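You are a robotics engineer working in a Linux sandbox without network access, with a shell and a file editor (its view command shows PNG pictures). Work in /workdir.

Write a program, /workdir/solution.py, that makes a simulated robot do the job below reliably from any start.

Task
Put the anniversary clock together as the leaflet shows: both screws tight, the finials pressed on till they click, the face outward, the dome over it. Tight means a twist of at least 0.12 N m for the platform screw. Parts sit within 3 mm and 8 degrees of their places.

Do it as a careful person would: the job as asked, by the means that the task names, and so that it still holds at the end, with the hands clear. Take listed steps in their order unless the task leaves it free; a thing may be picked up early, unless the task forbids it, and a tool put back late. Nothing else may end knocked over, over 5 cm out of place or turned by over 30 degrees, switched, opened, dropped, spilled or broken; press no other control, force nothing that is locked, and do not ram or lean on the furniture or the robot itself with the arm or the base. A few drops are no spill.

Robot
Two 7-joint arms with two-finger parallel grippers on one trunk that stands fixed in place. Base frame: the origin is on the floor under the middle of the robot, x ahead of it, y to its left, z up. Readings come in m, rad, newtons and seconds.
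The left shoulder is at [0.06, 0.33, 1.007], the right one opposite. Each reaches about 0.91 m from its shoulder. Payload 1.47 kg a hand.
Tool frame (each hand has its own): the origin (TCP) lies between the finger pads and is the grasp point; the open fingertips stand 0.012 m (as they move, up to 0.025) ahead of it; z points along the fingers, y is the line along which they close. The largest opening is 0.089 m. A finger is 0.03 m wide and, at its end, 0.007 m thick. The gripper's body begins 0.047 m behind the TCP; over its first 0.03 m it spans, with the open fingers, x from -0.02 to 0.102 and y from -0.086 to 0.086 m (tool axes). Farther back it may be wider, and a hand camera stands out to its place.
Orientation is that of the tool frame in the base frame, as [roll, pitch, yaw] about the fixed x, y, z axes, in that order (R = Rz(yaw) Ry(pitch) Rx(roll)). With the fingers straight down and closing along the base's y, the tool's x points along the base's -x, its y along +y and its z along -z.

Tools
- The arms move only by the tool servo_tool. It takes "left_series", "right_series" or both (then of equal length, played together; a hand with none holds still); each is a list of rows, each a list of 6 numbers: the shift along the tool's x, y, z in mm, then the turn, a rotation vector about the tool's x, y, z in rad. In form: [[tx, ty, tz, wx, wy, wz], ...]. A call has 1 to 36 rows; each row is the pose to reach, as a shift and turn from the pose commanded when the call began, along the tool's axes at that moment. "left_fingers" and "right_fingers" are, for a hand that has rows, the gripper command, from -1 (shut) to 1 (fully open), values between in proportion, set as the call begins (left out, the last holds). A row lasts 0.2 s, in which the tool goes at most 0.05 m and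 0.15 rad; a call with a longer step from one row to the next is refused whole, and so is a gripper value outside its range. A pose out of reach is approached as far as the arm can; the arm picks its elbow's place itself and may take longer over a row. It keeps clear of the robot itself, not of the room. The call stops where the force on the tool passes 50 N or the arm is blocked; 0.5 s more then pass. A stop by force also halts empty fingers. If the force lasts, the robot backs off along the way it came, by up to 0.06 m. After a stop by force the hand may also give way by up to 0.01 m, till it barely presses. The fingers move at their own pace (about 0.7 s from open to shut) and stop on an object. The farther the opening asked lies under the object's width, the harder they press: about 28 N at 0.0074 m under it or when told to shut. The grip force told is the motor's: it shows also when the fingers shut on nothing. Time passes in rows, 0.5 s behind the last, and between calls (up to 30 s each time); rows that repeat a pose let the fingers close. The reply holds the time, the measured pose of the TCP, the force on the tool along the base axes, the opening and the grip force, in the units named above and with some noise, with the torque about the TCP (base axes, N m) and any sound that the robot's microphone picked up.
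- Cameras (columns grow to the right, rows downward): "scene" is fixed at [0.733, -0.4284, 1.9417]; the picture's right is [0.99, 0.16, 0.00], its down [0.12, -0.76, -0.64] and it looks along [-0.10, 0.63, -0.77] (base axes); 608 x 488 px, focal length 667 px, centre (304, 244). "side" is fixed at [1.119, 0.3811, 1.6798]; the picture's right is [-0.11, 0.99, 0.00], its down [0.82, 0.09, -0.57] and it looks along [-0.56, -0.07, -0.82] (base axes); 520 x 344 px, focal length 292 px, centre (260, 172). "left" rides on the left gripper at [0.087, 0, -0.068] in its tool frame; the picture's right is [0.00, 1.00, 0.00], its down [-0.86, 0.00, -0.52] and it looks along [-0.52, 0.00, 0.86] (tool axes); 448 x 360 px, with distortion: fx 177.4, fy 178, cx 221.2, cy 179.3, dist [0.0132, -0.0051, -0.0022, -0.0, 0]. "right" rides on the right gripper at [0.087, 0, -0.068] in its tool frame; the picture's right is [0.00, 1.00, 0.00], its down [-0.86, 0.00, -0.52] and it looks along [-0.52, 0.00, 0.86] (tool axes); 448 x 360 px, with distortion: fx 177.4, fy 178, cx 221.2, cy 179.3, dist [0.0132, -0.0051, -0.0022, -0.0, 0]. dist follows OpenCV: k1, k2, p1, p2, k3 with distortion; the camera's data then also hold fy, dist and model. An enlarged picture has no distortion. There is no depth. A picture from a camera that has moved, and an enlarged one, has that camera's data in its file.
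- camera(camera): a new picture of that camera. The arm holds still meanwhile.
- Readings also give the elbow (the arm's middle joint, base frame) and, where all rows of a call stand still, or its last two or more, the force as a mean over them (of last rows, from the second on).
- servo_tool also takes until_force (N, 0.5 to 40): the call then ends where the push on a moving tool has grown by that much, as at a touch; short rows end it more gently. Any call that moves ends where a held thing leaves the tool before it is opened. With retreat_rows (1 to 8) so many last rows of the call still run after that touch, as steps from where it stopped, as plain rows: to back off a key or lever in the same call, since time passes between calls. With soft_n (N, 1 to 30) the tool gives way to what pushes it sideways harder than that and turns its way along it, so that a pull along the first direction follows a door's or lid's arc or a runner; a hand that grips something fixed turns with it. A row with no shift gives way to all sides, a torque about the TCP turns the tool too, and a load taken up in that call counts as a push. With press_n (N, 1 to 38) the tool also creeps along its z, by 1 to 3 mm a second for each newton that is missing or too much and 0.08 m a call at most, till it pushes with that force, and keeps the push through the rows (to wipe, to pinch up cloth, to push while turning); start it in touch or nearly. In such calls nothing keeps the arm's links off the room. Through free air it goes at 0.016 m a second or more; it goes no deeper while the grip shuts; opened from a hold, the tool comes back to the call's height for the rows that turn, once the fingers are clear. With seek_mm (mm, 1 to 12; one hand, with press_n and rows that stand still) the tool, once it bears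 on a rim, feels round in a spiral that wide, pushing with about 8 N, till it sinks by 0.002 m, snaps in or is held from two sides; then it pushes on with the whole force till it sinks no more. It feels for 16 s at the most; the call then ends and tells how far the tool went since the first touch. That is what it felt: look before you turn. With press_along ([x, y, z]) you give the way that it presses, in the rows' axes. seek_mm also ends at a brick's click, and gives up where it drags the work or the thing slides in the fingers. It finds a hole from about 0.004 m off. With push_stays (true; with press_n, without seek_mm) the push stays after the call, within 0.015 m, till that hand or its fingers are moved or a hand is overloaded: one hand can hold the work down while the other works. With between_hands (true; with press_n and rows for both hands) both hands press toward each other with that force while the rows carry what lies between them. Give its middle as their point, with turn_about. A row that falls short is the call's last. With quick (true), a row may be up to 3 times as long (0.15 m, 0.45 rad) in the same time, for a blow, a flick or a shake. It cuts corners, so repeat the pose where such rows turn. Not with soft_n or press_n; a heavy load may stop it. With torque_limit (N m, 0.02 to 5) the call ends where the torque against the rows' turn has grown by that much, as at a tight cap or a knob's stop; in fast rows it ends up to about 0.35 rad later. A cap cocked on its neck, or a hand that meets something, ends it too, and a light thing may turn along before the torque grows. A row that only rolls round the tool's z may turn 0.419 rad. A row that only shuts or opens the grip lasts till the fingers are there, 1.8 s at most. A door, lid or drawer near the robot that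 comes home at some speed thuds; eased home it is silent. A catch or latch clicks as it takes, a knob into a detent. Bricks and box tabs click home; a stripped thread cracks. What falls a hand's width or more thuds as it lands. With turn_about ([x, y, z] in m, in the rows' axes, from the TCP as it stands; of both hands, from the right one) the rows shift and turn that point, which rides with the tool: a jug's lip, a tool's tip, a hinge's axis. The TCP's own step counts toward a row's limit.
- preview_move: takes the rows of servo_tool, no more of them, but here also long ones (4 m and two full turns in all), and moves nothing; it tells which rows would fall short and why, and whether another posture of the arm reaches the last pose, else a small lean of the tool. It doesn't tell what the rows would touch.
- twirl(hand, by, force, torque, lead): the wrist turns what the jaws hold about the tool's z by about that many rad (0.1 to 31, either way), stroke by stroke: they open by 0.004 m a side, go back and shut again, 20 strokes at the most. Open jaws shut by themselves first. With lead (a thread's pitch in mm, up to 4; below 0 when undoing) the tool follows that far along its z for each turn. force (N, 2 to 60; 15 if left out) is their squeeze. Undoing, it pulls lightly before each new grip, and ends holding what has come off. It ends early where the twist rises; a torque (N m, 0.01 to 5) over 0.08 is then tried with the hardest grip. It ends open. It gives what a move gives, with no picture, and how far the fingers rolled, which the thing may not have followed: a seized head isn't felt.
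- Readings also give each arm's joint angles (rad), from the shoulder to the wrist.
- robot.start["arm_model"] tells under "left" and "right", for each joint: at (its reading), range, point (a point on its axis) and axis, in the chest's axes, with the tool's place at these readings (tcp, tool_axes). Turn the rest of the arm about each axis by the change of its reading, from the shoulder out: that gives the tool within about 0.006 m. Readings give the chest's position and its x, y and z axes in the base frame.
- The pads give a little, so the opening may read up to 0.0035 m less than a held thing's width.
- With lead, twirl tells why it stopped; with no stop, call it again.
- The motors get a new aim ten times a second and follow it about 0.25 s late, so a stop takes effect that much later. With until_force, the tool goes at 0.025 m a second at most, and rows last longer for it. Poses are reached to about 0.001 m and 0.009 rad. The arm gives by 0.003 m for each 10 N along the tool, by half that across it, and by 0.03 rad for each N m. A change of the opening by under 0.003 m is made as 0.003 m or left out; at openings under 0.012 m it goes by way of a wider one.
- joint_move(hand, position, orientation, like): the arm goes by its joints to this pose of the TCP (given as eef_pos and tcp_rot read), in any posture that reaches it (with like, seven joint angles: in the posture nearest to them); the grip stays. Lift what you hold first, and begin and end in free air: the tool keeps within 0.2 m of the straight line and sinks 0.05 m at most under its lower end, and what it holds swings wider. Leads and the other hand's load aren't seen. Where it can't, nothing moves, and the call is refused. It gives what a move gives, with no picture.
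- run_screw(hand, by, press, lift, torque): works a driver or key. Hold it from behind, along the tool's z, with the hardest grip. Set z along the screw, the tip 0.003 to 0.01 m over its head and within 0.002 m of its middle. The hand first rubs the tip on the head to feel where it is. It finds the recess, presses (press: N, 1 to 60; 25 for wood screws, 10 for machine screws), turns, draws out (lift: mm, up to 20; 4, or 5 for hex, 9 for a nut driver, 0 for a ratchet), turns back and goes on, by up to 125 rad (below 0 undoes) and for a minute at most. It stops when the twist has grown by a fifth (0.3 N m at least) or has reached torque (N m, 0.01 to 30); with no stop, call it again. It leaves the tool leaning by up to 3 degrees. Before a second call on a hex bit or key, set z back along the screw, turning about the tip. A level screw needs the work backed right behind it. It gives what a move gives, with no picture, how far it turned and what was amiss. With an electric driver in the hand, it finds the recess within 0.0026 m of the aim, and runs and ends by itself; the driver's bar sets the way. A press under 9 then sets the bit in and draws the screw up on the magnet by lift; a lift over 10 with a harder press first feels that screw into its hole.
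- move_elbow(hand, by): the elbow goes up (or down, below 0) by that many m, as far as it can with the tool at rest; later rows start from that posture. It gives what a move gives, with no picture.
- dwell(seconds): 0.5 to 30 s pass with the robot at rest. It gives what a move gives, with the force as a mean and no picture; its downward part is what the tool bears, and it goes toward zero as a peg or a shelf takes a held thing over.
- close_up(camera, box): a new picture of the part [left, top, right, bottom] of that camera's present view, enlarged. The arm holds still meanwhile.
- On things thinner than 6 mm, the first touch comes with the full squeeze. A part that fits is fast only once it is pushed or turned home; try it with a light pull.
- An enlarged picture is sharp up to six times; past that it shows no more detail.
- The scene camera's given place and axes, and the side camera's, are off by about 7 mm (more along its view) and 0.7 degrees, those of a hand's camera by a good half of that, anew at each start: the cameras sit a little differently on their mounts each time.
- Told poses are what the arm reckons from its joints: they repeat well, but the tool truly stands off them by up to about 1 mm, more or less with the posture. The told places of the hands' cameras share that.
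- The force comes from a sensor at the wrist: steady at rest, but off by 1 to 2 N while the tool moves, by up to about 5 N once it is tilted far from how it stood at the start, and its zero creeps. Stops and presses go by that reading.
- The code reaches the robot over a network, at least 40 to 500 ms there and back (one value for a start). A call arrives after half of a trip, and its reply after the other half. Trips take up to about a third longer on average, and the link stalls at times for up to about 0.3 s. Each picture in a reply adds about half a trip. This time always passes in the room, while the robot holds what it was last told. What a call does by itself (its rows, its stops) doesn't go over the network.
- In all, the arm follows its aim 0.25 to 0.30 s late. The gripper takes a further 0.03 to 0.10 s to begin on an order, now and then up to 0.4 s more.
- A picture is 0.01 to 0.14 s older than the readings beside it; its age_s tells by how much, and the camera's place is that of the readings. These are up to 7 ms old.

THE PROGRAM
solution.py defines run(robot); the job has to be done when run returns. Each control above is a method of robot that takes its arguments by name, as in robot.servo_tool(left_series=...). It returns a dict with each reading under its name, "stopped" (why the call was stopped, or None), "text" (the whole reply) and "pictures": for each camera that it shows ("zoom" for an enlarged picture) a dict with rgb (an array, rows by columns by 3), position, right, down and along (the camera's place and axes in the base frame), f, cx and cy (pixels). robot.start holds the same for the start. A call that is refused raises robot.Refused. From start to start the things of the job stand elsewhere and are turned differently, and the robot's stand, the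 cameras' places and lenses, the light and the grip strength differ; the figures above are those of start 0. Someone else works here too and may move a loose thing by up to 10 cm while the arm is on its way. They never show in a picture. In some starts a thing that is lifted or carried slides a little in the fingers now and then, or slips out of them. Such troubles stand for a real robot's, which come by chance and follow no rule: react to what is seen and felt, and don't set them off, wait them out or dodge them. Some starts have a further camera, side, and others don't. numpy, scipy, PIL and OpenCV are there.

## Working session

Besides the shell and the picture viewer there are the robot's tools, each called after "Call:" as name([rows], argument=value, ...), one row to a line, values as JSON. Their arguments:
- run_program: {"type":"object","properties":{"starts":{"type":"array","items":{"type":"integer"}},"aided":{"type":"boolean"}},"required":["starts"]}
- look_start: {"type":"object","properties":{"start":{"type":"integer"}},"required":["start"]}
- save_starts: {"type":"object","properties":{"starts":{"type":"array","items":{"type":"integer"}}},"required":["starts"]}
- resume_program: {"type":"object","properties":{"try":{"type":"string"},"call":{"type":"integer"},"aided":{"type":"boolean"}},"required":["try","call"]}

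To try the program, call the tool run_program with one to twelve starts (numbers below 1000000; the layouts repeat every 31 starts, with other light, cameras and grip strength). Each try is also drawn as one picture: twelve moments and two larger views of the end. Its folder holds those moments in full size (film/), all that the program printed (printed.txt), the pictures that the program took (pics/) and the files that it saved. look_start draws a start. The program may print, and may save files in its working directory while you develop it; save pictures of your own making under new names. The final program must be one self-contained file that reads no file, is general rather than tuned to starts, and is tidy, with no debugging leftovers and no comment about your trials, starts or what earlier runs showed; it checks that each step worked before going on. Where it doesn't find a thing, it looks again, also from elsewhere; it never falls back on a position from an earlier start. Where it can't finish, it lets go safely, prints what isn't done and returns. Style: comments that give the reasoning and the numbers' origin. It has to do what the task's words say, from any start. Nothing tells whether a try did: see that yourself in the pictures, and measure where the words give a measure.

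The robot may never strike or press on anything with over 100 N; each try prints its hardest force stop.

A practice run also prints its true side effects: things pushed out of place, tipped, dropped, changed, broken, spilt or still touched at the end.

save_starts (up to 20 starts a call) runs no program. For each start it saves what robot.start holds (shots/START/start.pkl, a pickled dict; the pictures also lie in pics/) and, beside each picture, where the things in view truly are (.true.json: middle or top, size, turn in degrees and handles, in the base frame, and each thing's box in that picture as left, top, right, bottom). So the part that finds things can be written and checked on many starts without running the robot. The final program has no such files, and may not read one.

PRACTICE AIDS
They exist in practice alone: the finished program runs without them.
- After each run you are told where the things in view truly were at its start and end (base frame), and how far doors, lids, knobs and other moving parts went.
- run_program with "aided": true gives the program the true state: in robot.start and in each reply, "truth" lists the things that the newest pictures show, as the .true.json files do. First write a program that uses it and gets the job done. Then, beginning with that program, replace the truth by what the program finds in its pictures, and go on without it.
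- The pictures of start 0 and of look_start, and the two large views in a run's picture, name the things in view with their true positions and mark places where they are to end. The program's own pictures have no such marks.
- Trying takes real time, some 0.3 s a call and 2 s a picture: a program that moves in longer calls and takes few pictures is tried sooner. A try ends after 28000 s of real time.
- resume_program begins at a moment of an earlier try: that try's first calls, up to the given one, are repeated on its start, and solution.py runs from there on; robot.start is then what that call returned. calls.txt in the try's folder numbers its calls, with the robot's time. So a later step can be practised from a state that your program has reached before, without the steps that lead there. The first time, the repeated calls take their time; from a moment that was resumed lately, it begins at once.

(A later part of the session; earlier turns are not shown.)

```bash
cd /workdir; cat src/f_world.py
```

```text
# ---------------------------------------------------------------- kinds of part, and how each can be held

def spins(n):
    return np.array([turn(z=2 * np.pi * k / n) for k in range(n)])


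class Grip:
    """The tool's pose in a part's frame when the pads, this far apart, hold it at this point."""

    def __init__(self, pose, point, width, cost):
        self.pose, self.point, self.width, self.cost = pose, point, width, cost
        self.axial, self.camera_high = pose[2, 2] < -0.999, pose[2, 0] > -0.72


class Hold:
    """A place to pinch (mm): its height and x in the part, azimuths of the closing line, width between the pads.

    depths: how far the fingertips may pass that place, the best first; leans: the angles (degrees)
    that the fingers may make with the part's axis; offsets: how far the place may lie off the pads' middle.
    """

    axes = np.eye(4)

    def __init__(self, height, azimuths, width, depths, leans=range(0, 91, 15), cost=0.0, offsets=(0, 6, 10), x=0):
        self.point, self.azimuths, self.width, self.depths = np.array([x, 0, height]) * MM, azimuths, width, depths
        self.leans, self.cost, self.offsets = leans, cost, offsets

    def grips(self, solid):
        point, width = self.point, self.width * MM
        boxes = hand_boxes(width)
        for bearing, lean, offset, depth in itertools.product(
                self.azimuths, {s * a for a in self.leans for s in SIDES},
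                {s * x for x in self.offsets for s in SIDES}, self.depths):
            pose = (shift(*point) @ self.axes @ turn(z=np.radians(bearing - 90)) @ turn(y=np.pi + np.radians(lean))
                    @ shift(-offset * MM, 0, depth * MM - fingertip(width)))
            gaps = box_gaps(solid.cloud, pose, boxes, 1)
            if gaps[:3].min() > -0.4 * MM and gaps[3:].min() > 4 * MM:
                yield Grip(pose, point, width, self.cost + abs(lean) / 90 + (offset / 16) ** 2
                           + 0.25 * self.depths.index(depth))


class EndHold(Hold):
    """By both ends: the only hold on a round part that lies crosswise so far away that the hand must lean out to it."""

    axes = frame([0, 0, 0], [1, 0, 0], [0, 1, 0])

    def __init__(self, length):
        super().__init__(length / 2, (90, 270), length, (4.5, 3.2), (0,), 1.5, (0, 8, 11.5))


class Kind:
    """symmetry: the turns that leave the part looking the same.

    rests: the ways it can lie on a flat top, the handiest first: each as the tilt of its axis and
    the azimuth, in its own frame, of the side that is then uppermost (degrees).
    """

    def __init__(self, name, solid, symmetry, rests, holds):
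        self.name, self.solid, self.symmetry, self.holds = name, solid, symmetry, holds
        self.count = {"weight": 4, "pillar": 2, "screw": 2, "finial": 2}.get(name, 1)
        self.round, self.rests = len(symmetry) > 4, [self.resting(*rest) for rest in rests]

    def resting(self, tilt, side=0):
        """The pose in which it lies like that at height zero, with its middle over the origin."""
        T = turn(y=-np.radians(tilt)) @ turn(z=-np.radians(side))
        return shift(*-apply(T, self.solid.middle)[:2], -apply(T, self.solid.points)[:, 2].min()) @ T

    def nearest_rest(self, pose):
        """Number of the rest that a pose is most like."""
        ups = (pose @ self.symmetry)[:, 2, :3]
        return int(np.argmax([(ups @ rest[2, :3]).max() for rest in self.rests]))

    def grips(self):
        return [grip for hold in self.holds for grip in hold.grips(self.solid)]


def with_ends_swapped(turns, height):
    return np.concatenate([turns, turns @ shift(z=height * MM) @ turn(y=np.pi)])


ROUND = spins(24)
KINDS = {kind.name: kind for kind in [
    Kind("base", BASE, spins(2), [(0,)], []),
    Kind("pendulum", PENDULUM, spins(4), [(0,), (23,), (109,)], [
        Hold(45, (0, 22.5, 45, 67.5), 12.9, (7,), range(0, 76, 15), offsets=(0, 8))]),
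    Kind("weight", WEIGHT, with_ends_swapped(spins(48), 15.8), [(0,), (90,)], [
        Hold(7.9, (90,), 16, (5.5, 4), (0, 8, 15, 30, 45, 60, 75, 90), offsets=(0, 9, 11.5)), EndHold(15.8)]),
    Kind("pillar", PILLAR, with_ends_swapped(ROUND, PILLAR_HEIGHT), [(0,), (90,)], [
        Hold(PILLAR_HEIGHT - 2, (90,), 15.2, (16,), (0,), offsets=(0,)),
        Hold(38, (90,), 13.8, (5,), (60, 75, 90), 0.3, (0,)),
        Hold(38, (90,), 15.2, (5,), (15, 30, 45), 0.5, (0, 8)), EndHold(PILLAR_HEIGHT)]),
    Kind("platform", PLATFORM, spins(2), [(0,), (90, 90), (146, 90)], [
        Hold(2.1, (90,), 28, (6, 3, 1.3), (0, 10, 20, 30, 45), offsets=(0, 11)),
        # Flat on the ground, leaning fingers have only their round corners for it: 0.7 mm over its underside.
        *[Hold(2.1, (90,), 28, (3.5 - 2.1 / np.cos(np.radians(lean)),), (lean,), 1 + x / 10, (12.2,), x)
          for lean in (20, 30, 40, 50) for x in (0, 10, 22)],
        Hold(9, range(0, 180, 20), 3.6, (3.2,), (30, 45, 55), 6.0, (12.2,), 12)]),
    Kind("screw", SCREW, ROUND, [(0,), (46,), (180,)], [
        Hold(6.3, (90,), 9, (1.2,), (0,), offsets=(0, 5, 8.5)),
        Hold(4.8, (90,), 12.3, (3,), range(0, 91, 10), 1.5, (0, 11.5)),
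        Hold(1.2, (90,), 4.7, (2.2,), (116, 120, 125, 135, 150, 180), 0.0, (0, 12.5))]),
    Kind("movement", MOVEMENT, spins(1), [(0,), (90, 270), (90, 0), (90, 180), (101, 90)], [
        Hold(26, (90, 270), 22, (10, 5), range(0, 91, 15), offsets=(0, 8)),
        Hold(30, (0, 180), 48, (6,), range(0, 91, 15), 0.6, (0, 8))]),
    Kind("finial", FINIAL, ROUND, [(0,), (90,)], [
        Hold(10, (90,), 11.7, (6.5, 4), range(0, 151, 15), offsets=(0, 7, 11.5)), EndHold(31)]),
    Kind("face", FACE, spins(1), [(90, 270), (90, 90)], [
        Hold(42, (0, 180), 49.6, (7, 4), (0, 15, 30, 45), offsets=(0, 9)),
        Hold(40, (0, 180), 49.6, (1,), (45, 60, 75, 90), 1.0, (0, 11.5))]),
    Kind("screwdriver", SCREWDRIVER, ROUND, [(83,)], [
        Hold(76, (90,), 34.6, (6, 3.5, 1), (25, 35, 45, 55, 65, 75, 83), offsets=(0, 6))]),
    Kind("dome", DOME, ROUND, [(0,)], [Hold(186, (90,), 22, (8, 5), range(0, 61, 15))])]}


class Thing:
    def __init__(self, solid, pose, kind=None, share=1.0):
        self.solid, self.pose, self.kind = solid, pose, kind
        self.share = share  # of its outline that was borne out when it was found
        self.host = None    # what it is fitted on

    @property
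    def middle(self):
        return apply(self.pose, self.solid.middle)

    @property
    def placed(self):
        return self.solid, self.pose


def part(name, pose, share=1.0):
    return Thing(KINDS[name].solid, pose, KINDS[name], share)


# ---------------------------------------------------------------- what stands where, and the room left for a hand

class World:
    def __init__(self, table):
        self.table, self.boards, self.scenery, self.parts = table, [], [], []
        self.top = None     # outline of the table's top
        self.unseen = 0.0   # up to this height (base frame) there may be things not yet found

    def doubt(self):
        """Till the next survey, ways lead over the top of the leaflet, which is the tallest thing."""
        self.unseen = self.table + LEAFLET.high[2] + 0.02

    @property
    def centre(self):
        """Midway between the boards, with x from the left one to the right one."""
        left, right = (b.pose[:3, 3] for b in self.boards)
        return frame((left + right) / 2, UP, right - left)

    @property
    def things(self):
        return self.boards + self.scenery + self.parts

    def ground(self, points):
        """Height of the table or board under each point."""
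        points = np.asarray(points, float)
        z = np.full(points.shape[:-1], self.table)
        for b in self.boards:
            on = (np.abs(apply(inv(b.pose), points)[..., :2]) < b.solid.high[:2]).all(-1)
            z = np.where(on, self.table + BOARD_THICK, z)
        return z

    def shift_with_load(self, thing, pose):
        """Give a thing a new pose, and take along what is fitted on it."""
        for other in self.parts:
            if other.host is thing:
                self.shift_with_load(other, pose @ inv(thing.pose) @ other.pose)
        thing.pose = pose

    def near(self, point, radius, but=()):
        """(solid, pose) of the things about a point, to be drawn with one that is being fitted."""
        return [t.placed for t in self.things if t not in but and norm(t.middle - point) < radius + t.solid.radius]


class Room:
    """The world's obstacles as points: all of them near the fingers, one in 10 mm for the rest of the hand."""

    def __init__(self, world, but=(), extra=()):
        self.world, self.to_centre, self.half_width = world, inv(world.centre), 0.61
        clouds = [apply(T, solid.cloud) for solid, T in [t.placed for t in world.things if t not in but] + list(extra)]
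        self.fine = np.vstack(clouds + [np.zeros((1, 3))])
        self.coarse = np.asfortranarray(thinned(self.fine, 0.01), np.float32)
        self.tree, self.coarse_tree = (cKDTree(points, balanced_tree=False) for points in (self.fine, self.coarse))

    def pierced(self, tools, boxes):
        """A quick test of many poses at once: whether something lies right within the hand."""
        probes = boxes.mean(1)[:, None] + np.diff(boxes, axis=1) * np.outer([-0.5, 0, 0.5], [0, 0, 1])
        radii = np.repeat(np.diff(boxes, axis=1).min((1, 2)) / 2, 3)
        probes[..., 2] = np.clip(probes[..., 2], boxes[:, :1, 2] + radii[::3, None], boxes[:, 1:, 2] - radii[::3, None])
        probes = np.vstack([*probes, *probes * [1, -1, 1]])
        points = tools[:, None, :3, 3] + np.einsum("kij,pj->kpi", tools[:, :3, :3], probes)
        return (self.coarse_tree.query(points, distance_upper_bound=radii.max())[0] < np.tile(radii, 2)).any(1)

    def gap(self, T, boxes, corners, exact=True):
        """Room between the hand and the things, and between the fingers and the ground.

        Only the fingers may come really close: the rest of the hand is known less well.
        """
        gaps = box_gaps(self.coarse, T, boxes) - 5 * MM
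        if exact and gaps[:3].min() < 8 * MM:
            low, high = boxes[:3, 0].min(0), boxes[:3, 1].max(0)
            close = self.tree.query_ball_point(apply(T, [0, 0, (low[2] + high[2]) / 2]), np.hypot(high[1], 0.039) + 8 * MM)
            gaps[:3] = np.minimum(box_gaps(self.fine[close], T, boxes[:3], 1) - [0, 0, 1.5 * MM], 8 * MM)
        points = apply(T, corners)
        height = points[:, 2] - self.world.ground(points) - np.where(corners[:, 2] < -0.04, 6 * MM, 0)
        return min(gaps.min(), self.wall_gap(T, corners) + 0.015 * (not exact)), height.min()

    def wall_gap(self, T, corners):
        """The table fills a recess 1.3 m wide; the forearm joins the wrist sideways, and needs more room."""
        aside = np.abs(apply(self.to_centre @ T, corners)[:, 0]) + np.where(corners[:, 2] < -0.2, 0.07, 0)
        return self.half_width - aside.max()

    def load_gap(self, solid, T):
        """Room round the bounding box of a thing that is carried."""
        box, lowest = np.array([[solid.low, solid.high]]) - solid.middle, apply(T, solid.points)
        return min(box_gaps(self.coarse, T @ shift(*solid.middle), box)[0] - 3 * MM,
                   (lowest[:, 2] - self.world.ground(lowest)).min())

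    def free(self, arm, T, opening):
        """Room for the hand, its load and the forearm on the way somewhere."""
        boxes, corners = hand_shape(round(opening, 3))
        gap = min(self.gap(T, boxes, corners, exact=False))
        if arm.held:
            gap = min(gap, self.load_gap(arm.held[0].solid, T @ arm.held[1]))
        wrist = arm.wrist(T)
        forearm = wrist + np.outer([0, 0.25, 0.5], arm.shoulder + 0.25 * UP - wrist)
        return min(gap, lengths(self.coarse[:, None] - forearm).min() - 0.06)

    def elbow_gap(self, arm, elbow):
        return min(0.55 - abs(apply(self.to_centre, elbow)[0]), elbow[0] - arm.shoulder[0] + arm.rear)

    def suits(self, arm, T):
        """Whether the arm truly reaches a pose, with room for its elbow; strain is only a quick estimate."""
        joints = arm.posture(T)
        return joints is not None and self.elbow_gap(arm, arm.chain(joints)[1][3]) > -0.01


@functools.lru_cache(maxsize=256)
def hand_shape(opening, gap=None):
    boxes = hand_boxes(opening, gap)
    return boxes, hand_corners(boxes)


def route(arm, room, goal, opening):
    """A short way to a pose that keeps 12 mm from everything; right at a tight end less will do.

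    Rows never set the elbow right again, and can leave the wrist flipped over; so the hand only goes up and
    down by rows, and crosses by the joints into a posture of our choice.
    Returns the stations up, the postures across and the stations down.
    """
    # A hand that starts far out to the side shows that there is room there.
    room.half_width -= min(room.wall_gap(arm.pose, hand_shape(round(opening, 3))[1]), 0)
    ends = (arm.pose, arm.reading("joint angles")), (goal, arm.posture(goal))
    ample, at_ends = 0.012, [room.free(arm, T, opening) - 2 * MM for T, _ in ends]

    def lifted(T, height, back):
        out = T.copy()
        out[:3, 3] += back * unit((arm.shoulder - T[:3, 3]) * [1, 1, 0])
        out[2, 3] = max(out[2, 3], height)
        return out

    def follow(end, A, B, joints):
        for share in np.linspace(0, 1, int(norm(A[:3, 3] - B[:3, 3]) / 0.015 + 1.99))[1:]:
            T = A + (B - A) * share
            wanted = min(ample, at_ends[end] + 0.15 * norm((T - ends[end][0])[:2, 3]))
            if joints is not None:
                joints = arm.solve(T, joints) if room.free(arm, T, opening) > wanted else None
        return joints

    @functools.cache
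    def leg(end, height, back):
        """From an end up to that height: straight up while the arm reaches, then back toward the shoulder."""
        T, joints = ends[end]
        top = lifted(T, height, back)
        for share in (1, 0.6, 0.3, 0) if back else (1,):
            knee = lifted(T, T[2, 3] + share * (height - T[2, 3]), 0)
            reached = follow(end, knee, top, follow(end, T, knee, joints))
            if reached is not None:
                return [B for A, B in ((T, knee), (knee, top)) if not np.allclose(A, B)], reached
        return None

    def crossing(a, b, splits=2):
        """Postures that lead from a to b. The joints move evenly, so the tool sags on a long swing; that one is split."""
        A, B = arm.chain(a)[0], arm.chain(b)[0]
        n = int(norm(A[:3, 3] - B[:3, 3]) / 0.02 + np.abs(a - b).max() / 0.12) + 2
        for share in sorted(np.arange(1, n) / n, key=lambda share: abs(share - 0.5)):
            T, points, _ = arm.chain(a + (b - a) * share)
            # Well within what joint_move allows, so that it takes this plain way.
            if T[2, 3] < min(A[2, 3], B[2, 3]) - 0.03 or norm((T - A - (B - A) * share)[:3, 3]) > 0.12:
                T = arm.chain((a + b) / 2)[0]
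                T[:3, 3] = (A + B)[:3, 3] / 2
                for middle in (arm.solve(T, (a + b) / 2, [0] * 6), arm.posture(T), (a + b) / 2) if splits else ():
                    first = middle is not None and crossing(a, middle, splits - 1)
                    second = first and crossing(middle, b, splits - 1)
                    if second:
                        return first + second
                return None
            if room.elbow_gap(arm, points[3]) < min(room.elbow_gap(arm, arm.reading("elbow")), 0) - 0.02:
                return None
            if room.free(arm, T, opening) < ample or T[2, 3] < room.world.unseen:
                return None
        return [b]

    backs, low = (0, 0.04, 0.08, 0.14, 0.22), max(min(T[2, 3] for T, _ in ends), room.world.unseen + 0.03)
    for _, height, back in sorted((rise + 1.2 * back, low + rise, back) for back in backs
                                  for rise in (0, 0.03, 0.06, 0.1, 0.14, 0.18, 0.23, 0.29, 0.36)):
        up, down = (next(filter(None, (leg(end, height, b) for b in backs if b >= back)), None) for end in (0, 1))
        postures = up and down and crossing(up[1], down[1])
        if postures:
            return up[0], postures, down[0][::-1][1:] + [goal] * bool(down[0])
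    raise Trouble("no free way for the hand")


# ---------------------------------------------------------------- choosing a grip

OPEN_BY = 6 * MM    # round a part that is to be picked up
LET_GO_BY = 4 * MM  # from one that is set down


def backed(T, way):
    """The tool's pose that much higher, as nearly as it can go without moving along its closing line."""
    return shift(*(way * unit(UP - T[:3, 1] * T[2, 1]))) @ T


def tightness(gap, ample, least):
    return np.inf if gap < least else 2.0 * max(1 - gap / ample, 0) ** 2


class Stances:
    """The ways for one arm to have a part at one of some poses, with each grip; coming and going straight up."""

    def __init__(self, arm, room, grips, poses, rise, spare, costs=0.0):
        self.arm, self.room, self.grips, self.poses, self.rise, self.spare = arm, room, grips, poses, rise, spare
        self.tools = poses[None] @ np.array([g.pose for g in grips])[:, None]
        lean = np.arccos(np.clip(-self.tools[..., 2, 2], -1, 1))
        roll = np.arcsin(np.minimum(np.abs(self.tools[..., 2, 1]), 1))
        self.rough = (np.maximum(arm.strain(self.tools), arm.strain(shift(z=rise) @ self.tools))
                      + 0.3 * lean + 2 * roll + np.where(roll > 0.5, np.inf, 0) + costs)
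        for g in range(len(grips)):
            lowest = (self.shape(g)[1] @ self.tools[g, :, 2, :3].T).min(0) + self.tools[g, :, 2, 3]
            self.rough[g, lowest < room.world.table + 0.4 * MM] = np.inf
        self.bound, self.known = self.rough.min(1), {}

    def shape(self, g):
        return hand_shape(self.grips[g].width + self.spare, self.grips[g].width)

    def cost(self, g, k, limit=np.inf):
        shape = self.shape(g)
        gap, height = self.room.gap(self.tools[g, k], *shape)
        cost = self.rough[g, k] + tightness(gap, 5 * MM, 0.5 * MM) + tightness(height, 2 * MM, 0.4 * MM) / 2
        for up in np.arange(0.012, self.rise + 0.011, 0.012):
            if cost < limit:
                higher = self.room.gap(backed(self.tools[g, k], up), *shape)[0]
                if higher < gap:
                    cost, gap = cost + tightness(higher, 5 * MM, 0.5 * MM), higher
        leaning = self.tools[g, k, 2, 2] > -0.95
        if cost < limit and leaning and not self.room.suits(self.arm, raised(self.tools[g, k], self.rise)):
            return np.inf
        return cost

    def best(self, g):
        """Cost and number of the best pose for this grip."""
        if g not in self.known:
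            self.known[g] = self.search(g)
        return self.known[g]

    def search(self, g):
        best, order = (np.inf, None), np.argsort(self.rough[g])[:min(100, np.isfinite(self.rough[g]).sum())]
        for k in order[~self.room.pierced(self.tools[g, order], self.shape(g)[0])]:
            if self.rough[g, k] >= best[0]:
                break
            best = min(best, (self.cost(g, k, best[0]), k), key=lambda pair: pair[0])
        return best


class Strokes(Stances):
    """Stances all round a screw, 15 degrees apart; a stroke needs so many steps of them in a row, clockwise."""

    STEPS = 7

    def search(self, g):
        costs = [self.cost(g, k) if np.isfinite(rough) else np.inf for k, rough in enumerate(self.rough[g])]
        worst = np.max([np.roll(costs, step) for step in range(self.STEPS + 1)], axis=0)
        return worst.min(), int(worst.argmin())


class Plan:
    def __init__(self, cost=np.inf, thing=None, arm=None, grip=None, poses=(None,), spare=OPEN_BY, seat=None):
        self.cost, self.thing, self.arm, self.grip, self.spare = cost, thing, arm, grip, spare
        self.poses, self.taken, self.put = poses, poses[0], poses[-1]    # the part's pose at each end
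        self.seat = seat    # None if it is only set down


def best_plan(thing, *ends, seat=None):
    """The cheapest grip that suits these ends of a carry."""
    plan, grips = Plan(), ends[0].grips
    bounds = np.array([g.cost for g in grips]) + sum(end.bound for end in ends)
    for g in np.argsort(bounds):
        cost, poses = bounds[g], []
        for end in ends:
            if cost < plan.cost:
                more, k = end.best(g)
                cost += more - end.bound[g]
                poses.append(None if k is None else end.poses[k])
        if cost < plan.cost:
            plan = Plan(cost, thing, ends[0].arm, grips[g], poses, ends[0].spare, seat)
    return plan


def cheapest(plans):
    return min(plans, key=lambda plan: plan.cost, default=Plan())
```

```bash
cd /workdir; cat src/c_models.py; cat dev/dbg.py; cat dev/build.py; cat dev/lg.sh; cat dev/off.py
```

```text
# ---------------------------------------------------------------- the kit, measured in the hand cameras' pictures
# Millimetres. A part's origin is the middle of its underside, and its z is up in the finished clock.

SIDES = (-1, 1)
ROD, ROD_TOP, PLINTH, LEDGE = 42.0, 95.4, 25.5, 16.3
ARM_PIN, ARM_TOP = 15.9, 9.7
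PILLAR_HEIGHT, PLATFORM_THICK, CASE_TOP, SHANK = 65.8, 4.2, 36.0, 4.4
BOARD_THICK = 8 * MM

DISC = Solid([turned([(70.8, 0), (70.8, 6), (66.8, 10)], sides=96), turned([(66.8, 8), (66.8, LEDGE)], sides=64),
              turned([(58.7, LEDGE), (58.7, 23), (56.2, PLINTH)], sides=64), block(15, 15, (PLINTH, 32.5))])
RODS = Solid([piece for s in SIDES for piece in (
    turned([(4, PLINTH), (4, ROD_TOP)], STEEL, (s * ROD, 0)), mouth((s * ROD, 0), ROD_TOP, 2.65))])
BASE = Solid(DISC.pieces + RODS.pieces, spacing=3 * MM)

ROD_END = Solid([turned([(4, SHANK - 0.2), (4, SHANK - 0.1)], STEEL), mouth((0, 0), SHANK - 0.1, 2.65)])

PENDULUM = Solid([
    block(4.9, 4.9, (0, 7.3)), *[block(27.2, 2.75, (7.3, ARM_TOP), yaw=s * np.pi / 4) for s in SIDES],
    turned([(2.95, ARM_TOP), (2.95, 34)]), turned([(2.95, 34), (6.45, 37), (6.45, 52.8), (1.5, 58)]),
    turned([(1.5, 58), (1.5, 62.5)]),
    *[pin((x * ARM_PIN, y * ARM_PIN), ARM_TOP, 23, 1.9) for x in SIDES for y in SIDES]])

WEIGHT = Solid([turned([(5, 0), (7.6, 2.8), (8, 5.5), (8, 10.3), (7.6, 13), (5, 15.8)]),
                mouth((0, 0), 0.9, 2.6), mouth((0, 0), 14.9, 2.6)])

PILLAR = Solid([
    turned([(6.9, 6), (6.9, PILLAR_HEIGHT - 6)]), turned([(7.9, 0), (7.9, 4), (6.4, 6.5)]),
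    turned([(7.9, PILLAR_HEIGHT), (7.9, PILLAR_HEIGHT - 4), (6.4, PILLAR_HEIGHT - 6.5)]),
    mouth((0, 0), 0, 4.6), mouth((0, 0), PILLAR_HEIGHT, 4.6)])

PLATE = Solid([block(52, 14, (0, PLATFORM_THICK)),
               *[turned([(4.6, -0.04), (4.6, PLATFORM_THICK + 0.04)], HEAD, (s * ROD, 0), 16) for s in SIDES]])
PLATE_PINS = Solid([pin((s * 12, 0), PLATFORM_THICK, 12.5) for s in SIDES])
PLATFORM = Solid(PLATE.pieces + PLATE_PINS.pieces)

SCREW = Solid([
    turned([(1.9, 0), (2.35, 0.6), (2.35, SHANK)], HEAD), turned([(6.15, SHANK), (6.15, 5.1)], STEEL),
    turned([(4.5, 5.1), (4.5, 7.2), (3.75, 8.4)], HEAD), mouth((0, 0), 8.4, 2.85)], spacing=1.5 * MM)

# The channel for the face runs along the movement's -y side, between two stops and behind two lips.
MOVEMENT = Solid([
    block(24, 11, (0, CASE_TOP)), block(28.4, (-18, -11), (0, 3)),
    *[block((s * 21, s * 28.4), (-18, -15), (0, 21.3)) for s in SIDES],
    *[block((s * 25.6, s * 28.4), (-15, -11), (0, 21.3)) for s in SIDES],
    *[pin((s * 17, 2), CASE_TOP, 42.5) for s in SIDES]])

FINIAL_PIN = Solid([pin((0, 0), 0, 6.5)])
FINIAL = Solid([turned([(5.85, 0), (5.85, 16.1), (2.5, 19.1)]), turned([(2.5, 19.1), (4.1, 22.5), (0.7, 31)])])

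# The dial is on the face's -y side.
FACE = Solid([
    Piece([(s * x, y, z) for s in SIDES for y in (-1.5, 1.5)
           for x, z in [(23.3, 0), (24.8, 1.5), (24.8, 48.9), (13, 55.4), (0.1, 57.4)]], BRASS),
    Piece([(22 * np.cos(a), y, 27 + 22 * np.sin(a)) for a in np.arange(32) * np.pi / 16 for y in (-1.6, -1.4)], DIAL)])

KNOB = Solid([turned([(9.5, 193.6), (11, 192), (11, 180), (7, 175.3)]), turned([(7, 175.3), (14.5, 171.5), (14.5, 170)])])
DOME = Solid(
    [*KNOB.pieces,
     *[Piece([(r * np.cos(t), r * np.sin(t), z) for t in (a, a + np.pi / 16) for r in (62.5, 63.7) for z in (0, 5.4)],
             BRASS) for a in np.arange(32) * np.pi / 16]],
    [turned([(63.5, 0), (63.5, 130), (57, 147), (42, 161), (22, 169), (8, 171)], OTHER)], 4 * MM)


def handle(profile, stuff):
    """A piece of the screwdriver's handle, whose section is a rounded oblong."""
    a = np.arange(32) * np.pi / 16
    ring = np.c_[np.cos(a), np.sin(a)]
    ring *= [0.92, 1] / (np.abs(ring) ** 2.8).sum(1, keepdims=True) ** (1 / 2.8)
    return Piece([(r * x, r * y, z) for r, z in profile for x, y in ring], stuff)


# Its origin is its point. The shaft mirrors its surroundings and has no edges to trust; the yellow counts as brass.
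BLADE = Solid([turned([(0.1, 0), (2.4, 3.9), (2.85, 7), (2.85, 16)], BLACK)])
SCREWDRIVER = Solid([
    *BLADE.pieces, turned([(3, 16), (3, 44)], OTHER), handle([(12, 44), (14.4, 48.5), (13.2, 55)], BRASS),
    handle([(13.2, 55), (15.9, 64), (17.3, 86.5)], BLACK), handle([(17.3, 86.5), (13.1, 92), (5, 95)], BRASS)])


def board(fixtures):
    """A blue board, with its origin in the middle of its top; x runs to the right as the robot sees it."""
    solid = Solid([block(135, 130, (-8, -0.1), OTHER), block(135, 130, (-0.1, 0), BLUE), *fixtures])
    # Its flat top counts as ground; only the rim and the fixtures are obstacles.
    top = skin(solid.pieces[1], 2 * MM)
    solid.cloud = np.vstack([top[(np.abs(top[:, :2]) > [0.133, 0.128]).any(1)], Solid(fixtures).cloud])
    return solid


LEFT_BOARD = board([
    *[turned([(1.8, 0), (1.8, 8)], WOOD, (x, -90), 8) for x in (-90, -40, 10, 60)],
    *[block((x - 4, x + 4), (55, 95), (0, 9.5), WOOD) for x in (-75, -15)],
    block((68.5, 101.5), 16.5, (0, 7), WOOD), block((55, 95), (80, 90), (0, 9), WOOD)])

RIGHT_BOARD = board([
    *[turned([(1.8, 0), (1.8, 6)], WOOD, (100, y), 8) for y in (40, 95)],
    *[turned([(8, 0), (8, 12.4)], WOOD, (x, -100)) for x in (60, 105)],
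    *[block((-104, -14), (y - 2.5, y + 2.5), (0, 7), WOOD) for y in (-70, -110)]])

# An A3 sheet that leans back on its easel; the origin is the middle of its lower edge.
LEAFLET = Solid(
    [Piece([(x, y, z) for x in (-210, 210) for y, z in ((0, 0), (1, 0), (149, 257), (150, 257))], DIAL),
     Piece([(x, y, z) for x in (-210, 210) for y, z in ((8, 0), (190, 0), (152, 250))], OTHER)], spacing=8 * MM)


# ---------------------------------------------------------------- the hand

CAMERA_MOUNT = frame([0.0865, 0, -0.0676], [-0.517, 0, 0.856], [0, 1, 0])
FULL_OPENING = 0.089
FINGER_HALF, FINGER_CORNER = 15.7, 3.5
FINGER_END = 4.5 * MM    # from a pad's face to the middle of its finger's flat end


def fingertip(opening):
    """How far the tips stand ahead of the TCP: 12 mm when open, and they swing on links of 55 mm."""
    return 0.012 + np.sqrt(0.055 ** 2 - (opening / 2 - 0.009) ** 2) - 0.042


def finger_plate(half, y, z, corner):
    arc = np.linspace(0, np.pi / 2, 4)
    rim = [(half - corner + corner * np.cos(a), z[1] - corner + corner * np.sin(a)) for a in arc] + [(half, z[0])]
    return Piece([(s * x, side, height) for s in SIDES for x, height in rim for side in y], BLACK)


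@functools.lru_cache(maxsize=64)
def _fingers(tenths):
    h, tip = tenths / 20, fingertip(tenths * 1e-4) / MM
    return Solid([piece for s in SIDES for piece in (
        finger_plate(14.7, (s * h, s * (h + 2.1)), (tip - 38, tip - 1.4), 3),
        finger_plate(FINGER_HALF, (s * (h + 2.1), s * (h + 7)), (tip - 38, tip), 4),
        finger_plate(7.8, (s * (h + 7), s * (h + 13.9)), (tip - 50, tip - 8.7), 5),
        block(14, (s * (h + 1), s * (h + 22)), (tip - 62, tip - 32), OTHER))] + [block(32, 54, (-100, -47), OTHER)])


def fingers(opening):
    """The fingers as they show in a picture (pad, plate, boss and joint), and the body behind them."""
    return _fingers(round(opening * 1e4))


def hand_boxes(opening, gap=None):
    """Low and high corners of boxes round the hand's +y half; the fingers come first.

    With gap, the fingers' boxes cover all openings from that one up.
    """
    h, tip = opening / 2 / MM, fingertip(opening if gap is None else gap) / MM
    inner = h if gap is None else gap / 2 / MM
    return np.array([
        [(-FINGER_HALF, inner, tip - 41), (FINGER_HALF, h + 7, tip)],
        [(-8, inner, tip - 41), (8, h + 14, tip - 8.7)],
        [(-15, inner, tip - 70), (15, h + 20, tip - 39)],
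        [(-14, h + 20, tip - 75), (14, h + 36, tip - 50)],
        [(-9, h + 36, -100), (9, h + 53, tip - 60)],
        [(-28, -54, -100), (34, 54, -47)],          # body
        [(-42, -54, -290), (42, 54, -100)],         # body and wrist
        [(-59, -19, -125), (-28, 19, -80)],         # connector
        [(66, -26, -78), (105, 26, -55)],           # camera
        [(66, -26, -102), (118, 26, -72)],
        [(34, -14, -130), (90, 14, -85)]]) * MM     # its bracket


def box_gaps(points, T, boxes, rounded=0):
    """The least distance of the points from each box and its mirror image in y; the boxes' frame has the pose T.

    The first so many boxes have a finger's round corners.
    """
    own = np.float32(T[:3, :3].T) @ np.float32(points.T) - np.float32(T[:3, 3] @ T[:3, :3])[:, None]
    own[1] = np.abs(own[1])
    low, high = np.float32(boxes.transpose(1, 2, 0)[..., None])
    own = own[:, ((own > low.min(1) - 0.025) & (own < high.max(1) + 0.025)).all(0)]
    over = np.maximum(low - own[:, None], own[:, None] - high)
    if rounded:
        r = FINGER_CORNER * MM
        x, z = over[0, :rounded] + r, over[2, :rounded] + r
        over[0, :rounded] = np.hypot(np.maximum(x, 0), np.maximum(z, 0)) + np.minimum(np.maximum(x, z), 0) - r
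        over[2, :rounded] = -1
    return (np.sqrt((np.maximum(over, 0) ** 2).sum(0)) + np.minimum(over.max(0), 0)).min(1, initial=0.025)


def hand_corners(boxes):
    """The points of the hand that could touch a flat top first."""
    (_, inner, _), (half, outer, tip) = boxes[0]
    r = FINGER_CORNER * MM
    tips = [(s * (half - r + r * np.cos(a)), y, tip - r + r * np.sin(a))
            for s in SIDES for y in (inner, outer) for a in np.linspace(0, np.pi / 2, 5)]
    points = np.vstack([tips] + [list(itertools.product(*box.T)) for box in boxes[1:]])
    return np.vstack([points, points * [1, -1, 1]])


import pickle, time, traceback
np.set_printoptions(suppress=True, linewidth=200, precision=2)
NAMES={'clock base':'base','pendulum':'pendulum','pendulum weight':'weight','pillar':'pillar','platform':'platform','clock movement':'movement','clock face':'face','clear dome':'dome','platform screw':'screw','finial':'finial','stubby screwdriver':'screwdriver'}
def overlay(view,items,others=()):
    im=view.rgb[:,:,::-1].copy()
    for solid,T in items:
        pl,n,wi,wo=outline(view,solid,T,others,4)
        for p,w in zip(view.project(apply(T,pl)),wi):
            cv2.circle(im,(int(round(p[0]*16)),int(round(p[1]*16))),8,(255,0,255) if w==BRASS else (0,0,255),-1,cv2.LINE_AA,4)
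    return im
LOG=open('log.txt','a') if not globals().get('OFFLINE') else None
def log(*a):
    if LOG: print(*a,file=LOG,flush=True)
    elif globals().get('VERBOSE',1): print(*a)
QL=[]
class Counted:
    def __init__(s,r): s.r=r; s.n=globals().get('CALL0',0); s.start=r.start; s.Refused=r.Refused; s.truth=r.start.get('truth'); s.last=r.start
    def __getattr__(s,k):
        f=getattr(s.r,k)
        def g(**a):
            s.n+=1; out=f(**a)
            if out.get('truth'): s.truth=out['truth']
            if k=='joint_move':
                h=a['hand']; d=np.array(out[h+'_joint angles'])-a['like']; log('   #%d jm'%s.n,h,'dt %.1f'%(out['t']-s.last['t']),'dq %.2f'%np.abs(np.array(a['like'])-s.last[h+'_joint angles']).max(),'dp %.2f'%norm(np.array(a['position'])-s.last[h+'_eef_pos']),'miss %.2f %.1f'%(norm(d),1000*norm(np.array(a['position'])-out[h+'_eef_pos'])),np.array(a['like']).round(1),out['stopped'] or '',out.get('heard') or '')
            elif k not in('close_up','servo_tool','camera','dwell'): log('   #%d'%s.n,k,a,'->',{q:v for q,v in out.items() if not q.startswith(('left','right','chest','text','pictures','truth'))})
            elif out.get('heard') or (out.get('stopped') and 'until_force' not in a): log('   #%d'%s.n,k,'heard',out.get('heard'),'stopped',out.get('stopped'))
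            if any('out of reach' in q for q in out) or 'blocked' in str(out.get('stopped')):
                h=a.get('hand') or ('left' if 'left_series' in a else 'right')
                log('   #%d SHORT'%s.n,h,'pos',out[h+'_eef_pos'],'rot',out[h+'_tcp_rot'],'q',out[h+'_joint angles'],'elbow',out[h+'_elbow'],'rows',len(a.get(h+'_series',[])),np.round(a.get(h+'_series',[[0]])[-1],2),'from',s.last[h+'_eef_pos'],s.last[h+'_tcp_rot'],s.last[h+'_joint angles'])
            if k in('servo_tool','joint_move','twirl','move_elbow'):
                h=a.get('hand') or ('left' if 'left_series' in a else 'right')
                QL.append((s.n,h,k,a.get(h+'_series'),*[[r[h+'_'+x] for x in('eef_pos','tcp_rot','joint angles','elbow')] for r in(s.last,out)]))
                if len(QL)%20==0: pickle.dump(QL,open('q.pkl','wb'))
            if 'left_eef_pos' in out: s.last=out
            return out
        return g
class Noting:
    def dump(self,f,v,**k): pickle.dump(dict(rgb=v.rgb,f=v.f,c=v.centre,told=v.told,off=v.eye.offset,red=v.eye.table_red,arm=[x.name for x in self.arms if x.eye is v.eye][0],w=[x.opening for x in self.arms if x.eye is v.eye][0],world=self.state(),**k),open(f+'.pkl','wb'))
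    def note(self,tag,*a):
        if tag=='survey':
            for k,v in enumerate(a[0]):
                cv2.imwrite('n%04d_pan%d.jpg'%(self.robot.n,k),overlay(v,[t.placed for t in self.world.things]))
                if globals().get('KEEP'): self.dump('n%04d_pan%d'%(self.robot.n,k),v)
            a=['table %.4f'%self.world.table]+['\n      %s %s t%.0f'%(p.kind.name,(p.middle*1000).round(0),np.degrees(angle(p.pose[:3,2],UP))) for p in self.world.parts if not p.host]
        if tag=='step' and self.base and LOG: self.save(''.join(c for c in a[0].replace('fit the','').replace('to go','') if c.isalnum()))
        if len(a)>=3 and isinstance(a[0],Thing):
            th,T,views=a[:3]; nm=th.kind.name if th.kind else 'bit'
            others=self.world.near(th.middle,th.solid.radius+.06,[th]+[x.held[0] for x in self.arms if x.held]) if th.kind else ()
            for k,v in enumerate(views):
                f='n%04d_%s_%s%d'%(self.robot.n,tag.replace(' ',''),nm,k)
                cv2.imwrite(f+'.jpg',overlay(v,[(th.solid,T)],others))
                if globals().get('KEEP'): self.dump(f,v,T=T,T0=th.pose,name=nm,held=[(x.held[0].kind.name,x.held[1]) for x in self.arms if x.held])
            a=(nm,(apply(T,th.solid.middle)*1000).round(1),'tilt %.1f'%np.degrees(angle(T[:3,2],UP)))+a[3:]
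        log('#%d t=%.0f'%(self.robot.n,self.link.reply['t']),tag,*[round(float(x),4) if isinstance(x,float) else x for x in a])
    def free_hands(self):
        import sys
        if sys.exc_info()[1]: log('TROUBLE',sys.exc_info()[1],[f.name for f in traceback.extract_tb(sys.exc_info()[2])]); self.ntroubles=getattr(self,'ntroubles',0)+1
        super().free_hands()
        if getattr(self,'ntroubles',0)>=globals().get('MAXT',99): self.TRIES=0
    def state(self):
        P=self.world.parts; W=self.world
        return dict(n=self.robot.n,table=W.table,top=W.top,boards=[b.pose for b in W.boards],scenery=[b.pose for b in W.scenery],parts=[(p.kind.name,p.pose,P.index(p.host) if p.host else None) for p in P],
          seats=[(P.index(s.thing) if s.thing else None,s.snug,s.tight) for s in self.seats],cradle=self.cradle,eyes=[(a.eye.offset,a.eye.table_red) for a in self.arms],
          lens={h:{k:self.lens[h][k] for k in('f','cx','cy')} for h in HANDS},arm_model=self.robot.start['arm_model'],reply={k:v for k,v in self.link.reply.items() if k not in('pictures','text','truth','arm_model')})
    def save(self,name): pickle.dump(self.state(),open('s%04d_%s.pkl'%(self.robot.n,name),'wb'))
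    def restore(self,s):
        W=self.world=World(s['table']); W.top=s['top']; W.boards=[Thing(b,T) for b,T in zip((LEFT_BOARD,RIGHT_BOARD),s['boards'])]; W.scenery=[Thing(LEAFLET,T) for T in s['scenery']]
        P=W.parts=[part(n,T) for n,T,h in s['parts']]
        for p,(n,T,h) in zip(P,s['parts']): p.host=None if h is None else P[h]
        for q,(i,a,b) in zip(self.seats,s['seats']): q.thing=None if i is None else P[i]; q.snug,q.tight=a,b
        self.base=next(p for p in P if p.kind.name=='base'); self.cradle=s['cradle']; self.vantages={k:[] for k in range(3)}
        for a,(o,g) in zip(self.arms,s['eyes']): a.eye.offset,a.eye.table_red=o,g
        self.restored=True; self.allow_elbows()
    def survey(self,afresh=False):
        if getattr(self,'restored',False): self.restored=False
        else: super().survey(afresh)
class Dev(Noting,Job): pass
def begin(cls,robot):
    r=Counted(robot); s=min(map(pickle.loads,STATE),key=lambda s:sum(norm(np.array(s['reply'][h+'_eef_pos'])-robot.start[h+'_eef_pos']) for h in HANDS)) if 'STATE' in globals() else None
    if s: r.n=globals().get("CALL0",s["n"]); r.start=dict(r.start); r.start['arm_model']=s['arm_model']; r.start['pictures']={h:dict(s['lens'][h],rgb=np.zeros((360,448,3),np.uint8)) for h in HANDS}
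    j=cls(r); j.seats=[q for q in j.seats if q.kind.name not in globals().get('SKIP',())]
    if s: j.restore(s)
    return j
def run(robot):
    t0=time.time(); j=begin(Dev,robot)
    try: j.work()
    except Exception: print(traceback.format_exc()[-200:]); log(traceback.format_exc())
    try: j.finish()
    except Exception: log(traceback.format_exc())
    pickle.dump(QL,open('q.pkl','wb')); print('calls',j.robot.n,'t %.0f real %.0f'%(j.link.reply['t'],time.time()-t0))
import glob,sys,pickle,base64
src=''.join(open(f).read() for f in sorted(glob.glob('/workdir/src/*.py'))).rstrip()+'\n'
for f in sys.argv[1:]:
    if f.endswith('.pkl'): src+='\nimport pickle,base64\nSTATE=globals().get("STATE",[])+[base64.b64decode(%r)]\n'%base64.b64encode(open(f,'rb').read())
    elif '=' in f: src+='\n'+f+'\n'
    else: src+='\n\n'+open(f).read()
compile(src,'solution.py','exec'); open('/workdir/solution.py','w').write(src); print(len(src.splitlines()),'lines')
#!/bin/bash
# lg.sh run from to : compact log between call numbers
python3 - "$@" <<'P'
import sys,re
on=False; a,b=int(sys.argv[2]),int(sys.argv[3]); skip=sys.argv[4] if len(sys.argv)>4 else 'line up|^      | jm '
for l in open('/workdir/runs/%s/log.txt'%sys.argv[1]):
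    m=re.match(r'\s*#(\d+)',l)
    if m: on=a<=int(m.group(1))<=b
    if on and not re.search(skip,l):
        l=re.sub(r'\s+',' ',l).replace('[ ','[').replace(' ]',']'); l=re.sub(r' t=\d+','',l); l=re.sub(r'(\.\d\d)\d+',r'\1',l) if 'SHORT' not in l else l
        print(l[:420 if 'SHORT' in l else 190])
P
OFFLINE=1
exec(open('/workdir/dev/tools.py').read()); load(); exec(open('/workdir/dev/dbg.py').read().replace('def overlay','def overlay2').replace('overlay(v','overlay2(v'))
class FakeRobot:
    """goes wherever it is told; no contacts"""
    Refused=RuntimeError
    def __init__(s,start=1,reply=None):
        s.start=pk('/workdir/shots/%d/start.pkl'%start); s.start.update(reply or {}); s.n=0; s.r={k:v for k,v in s.start.items() if k!='pictures'}; s.r['stopped']=None; s.rows=0
    def pose(s,h):
        T=shift(*s.r[h+'_eef_pos']); T[:3,:3]=Rotation.from_euler('xyz',s.r[h+'_tcp_rot']).as_matrix(); return T
    def servo_tool(s,**a):
        s.n+=1; s.r=dict(s.r)
        for h in HANDS:
            if h+'_series' in a:
                rows=np.array(a[h+'_series']); assert 1<=len(rows)<=36; s.rows+=len(rows); P=[np.eye(4)]+[from_row(r*[MM,MM,MM,1,1,1]) for r in rows]
                for A,B in zip(P,P[1:]): d=to_row(inv(A)@B); assert norm(d[:3])<.05 and norm(d[3:])<.15,d
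                T=s.pose(h)@P[-1]; s.r[h+'_eef_pos']=T[:3,3]; s.r[h+'_tcp_rot']=Rotation.from_matrix(T[:3,:3]).as_euler('xyz')
                arm=s.arms[HANDS.index(h)]; q=np.array(s.r[h+'_joint angles']); T0=T@inv(P[-1])
                for X in P[1:]:
                    q=arm.solve(T0@X,q); assert q is not None,'row out of reach'
                s.r[h+'_joint angles']=q; s.r[h+'_elbow']=arm.chain(q)[1][3]
                if h+'_fingers' in a: s.r[h+'_gripper_width']=.0445*(1+a[h+'_fingers'])
        return s.r
    def joint_move(s,hand,position,orientation,like):
        s.n+=1; s.r=dict(s.r); s.r.update({hand+'_eef_pos':position,hand+'_tcp_rot':orientation,hand+'_joint angles':like,hand+'_elbow':s.arms[HANDS.index(hand)].chain(np.array(like))[1][3]}); return s.r
def offline(f=None,start=1,cls=None):
    s=None
    if f: s=pk(glob.glob(f)[0]) if isinstance(f,str) else f; s=s.get('world',s)
    j=(cls or Dev)(FakeRobot(start,s and s['reply']))
    j.robot.arms=j.arms
    if s: j.restore(s); j.restored=False
    return j
def saved_view(j,f):
    d=pk(f); v=loadview(f,j.arms[HANDS.index(d['arm'])].eye); v.hidden_by=[(fingers(d['w']),v.tool)]; return v
```

```bash
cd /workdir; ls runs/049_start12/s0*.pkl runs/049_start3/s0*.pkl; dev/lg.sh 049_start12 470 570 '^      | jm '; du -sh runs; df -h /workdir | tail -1
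```

```text
runs/049_start12/s0135_pendulum1.pkl
runs/049_start12/s0271_weight4.pkl
runs/049_start12/s0303_weight3.pkl
runs/049_start12/s0337_weight2.pkl
runs/049_start12/s0373_weight1.pkl
runs/049_start12/s0408_pillar2.pkl
runs/049_start12/s0443_pillar1.pkl
runs/049_start12/s0474_platform1.pkl
runs/049_start12/s0584_platform1.pkl
runs/049_start12/s0698_platform1.pkl
runs/049_start12/s0820_platform1.pkl
runs/049_start12/s0938_platform1.pkl
runs/049_start3/s0128_weight4.pkl
runs/049_start3/s0202_weight3.pkl
runs/049_start3/s0261_weight2.pkl
runs/049_start3/s0283_weight2.pkl
runs/049_start3/s0389_weight2.pkl
runs/049_start3/s0513_weight1.pkl
runs/049_start3/s0547_pillar2.pkl
runs/049_start3/s0579_pillar1.pkl
runs/049_start3/s0599_pillar1.pkl
runs/049_start3/s0710_pillar1.pkl
runs/049_start3/s0733_pillar1.pkl
runs/049_start3/s0757_pillar1.pkl
runs/049_start3/s0780_pillar1.pkl
runs/049_start3/s0808_pillar1.pkl
runs/049_start3/s0838_platform1.pkl
runs/049_start3/s0871_platform1.pkl
runs/049_start3/s0984_platform1.pkl
#470 lowered True [0.57 0.27 -1.32] [-0.6 0.4 0.4] 
#474 confirm pillar [669.9 31.7 798.2] tilt 0.9 0.61 [-0.65 -0.15 -0.43 -5.17 -16.3 -0.] 
#474 step fit the platform (1 to go) 
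#478 host base [655.8 72. 787.9] tilt 0.0 0.94 [-0.16 -0.17 -0.03 -0.12 -0.08 -0.] 
#480 mark bit [669. 32.3 835.6] tilt 0.0 0.77 [-0.05 0.09 -0.] 
#482 mark bit [642.4 112. 835.6] tilt 0.0 0.93 [-0.13 0.07 0.] 
#482 plan platform left 0.06 None inf staged None 
#491 pins 0.75 
#491 examine platform [813.1 461.5 757.2] tilt 13.0 0.82 
#491 plan platform left 0.06 left 2.52 direct [-12.05 0. 23.59 0. 2617.99 0.] 
#496 last look platform [813.2 461. 757.] tilt 14.2 0.73 0.79 
#499 grip platform 0.02 0.02 [0.38 0.34 -0.17 4.23 3.07 -0.58] 
#505 in hand platform [655.3 71.5 853.6] tilt 0.4 0.72 [0.48 -0.06 0.29 -1.94 4.96 3.37] 
#507 host base [655.9 72.4 788.] tilt 0.0 0.95 [0.2 -0.23 0.06 0.02 -0.01 -0.] 
#508 line up [-0.01 -0.59 0.43] 
#509 line up [-0.3 -1.28 0.93] 
#510 line up [0. -0.08 0.53] 
#511 lowered True [-0.09 -0.41 2.03] [0.6 -0.4 1.4] 
#514 in hand platform [654.8 72.3 853.4] tilt 0.1 0.77 [-0.28 -0.07 -0.03 -0.22 -2.1 0.68] 
#516 host base [655.7 72.4 788.] tilt 0.0 0.94 [0.09 0.21 0.07 0.02 -0.01 -0.] 
#517 line up [-0.71 -0.33 -0.14] 
#518 line up [0.09 0.37 -0.44] 
#519 line up [0.19 0.07 -0.14] 
#520 line up [0.26 0.21 0.09] 
#521 lowered True [-0.36 -0.01 1.95] [-0.2 0.2 0.7] 
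#524 in hand platform [655.4 71.4 853.1] tilt 0.2 0.77 [0.03 0.02 -0.08 1.45 -2.93 -1.9] 
#526 host base [655.6 72.3 788.1] tilt 0.0 0.95 [-0.07 0.06 0.07 0.02 -0.01 -0.] 
#527 line up [0.26 0.33 -0.31] 
#528 line up [0.1 -0.12 0.39] 
#529 line up [-0.15 0.53 -0.71] 
#530 line up [-0.23 0.2 -0.01] 
#531 lowered True [0.46 0.01 3.17] [0. 0.3 0.4] 
#535 in hand platform [656. 71.5 854.2] tilt 0.5 0.68 [0.25 0.02 0.1 -1.03 5.1 1.84] 
#537 host base [655.5 72.4 788.1] tilt 0.0 0.95 [0.12 0.08 0.01 0.02 -0.01 0.] 
#538 line up [-0.6 0.05 0.18] 
#539 line up [-0.6 -0.38 0.78] 
#540 line up [0.1 0.62 -0.42] 
#541 line up [-0.12 -0.32 0.18] 
#542 lowered True [0.29 -0.62 3.99] [-0.2 0.2 0.8] 
#545 in hand platform [654. 71.9 853.3] tilt 0.4 0.76 [0.14 -0.02 -0.14 0. 5.87 -0.01] 
#547 host base [655.6 72.4 788.2] tilt 0.0 0.95 [-0.06 -0.09 0.05 0.02 -0.01 0.] 
#548 line up [0.22 0.29 -0.03] 
#549 line up [0.22 0.19 0.27] 
#550 lowered True [0.32 0.39 4.02] [0. 0.3 0.7] 
#553 in hand platform [655.1 73.1 853.4] tilt 0.1 0.69 [0.05 0.05 -0.05 -0.12 2.84 0.51] 
#555 host base [655.6 72.5 788.2] tilt 0.0 0.96 [0.16 0. 0.04 0.02 -0.01 -0.] 
#556 line up [-0.14 -0.09 -0.37] 
#557 lowered True [0.41 -0.12 2.55] [0.6 -0.1 1.2] 
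#560 in hand platform [654.6 71.6 852.8] tilt 0.5 0.83 [-0.6 0.02 0.55 0.78 -1.82 -1.63] 
#562 host base [655.6 72.4 788.2] tilt 0.0 0.95 [-0.13 0.05 0.03 0.02 -0.01 -0.] 
#563 line up [-0.64 0.21 0.76] 
#564 line up [0.04 -0.47 -0.04] 
#565 line up [0.44 0.33 -0.24] 
#566 line up [0.24 0.23 -0.14] 
#567 lowered True [0.63 0.2 5.65] [-0.2 0.2 0.9] 
#570 in hand platform [655. 72.7 853.1] tilt 0.4 0.78 [-0.05 -0.06 0.49 0.48 4.64 -0.71] 
5.5G	runs
/dev/vda        252G  7.0G   75G   9% /
```

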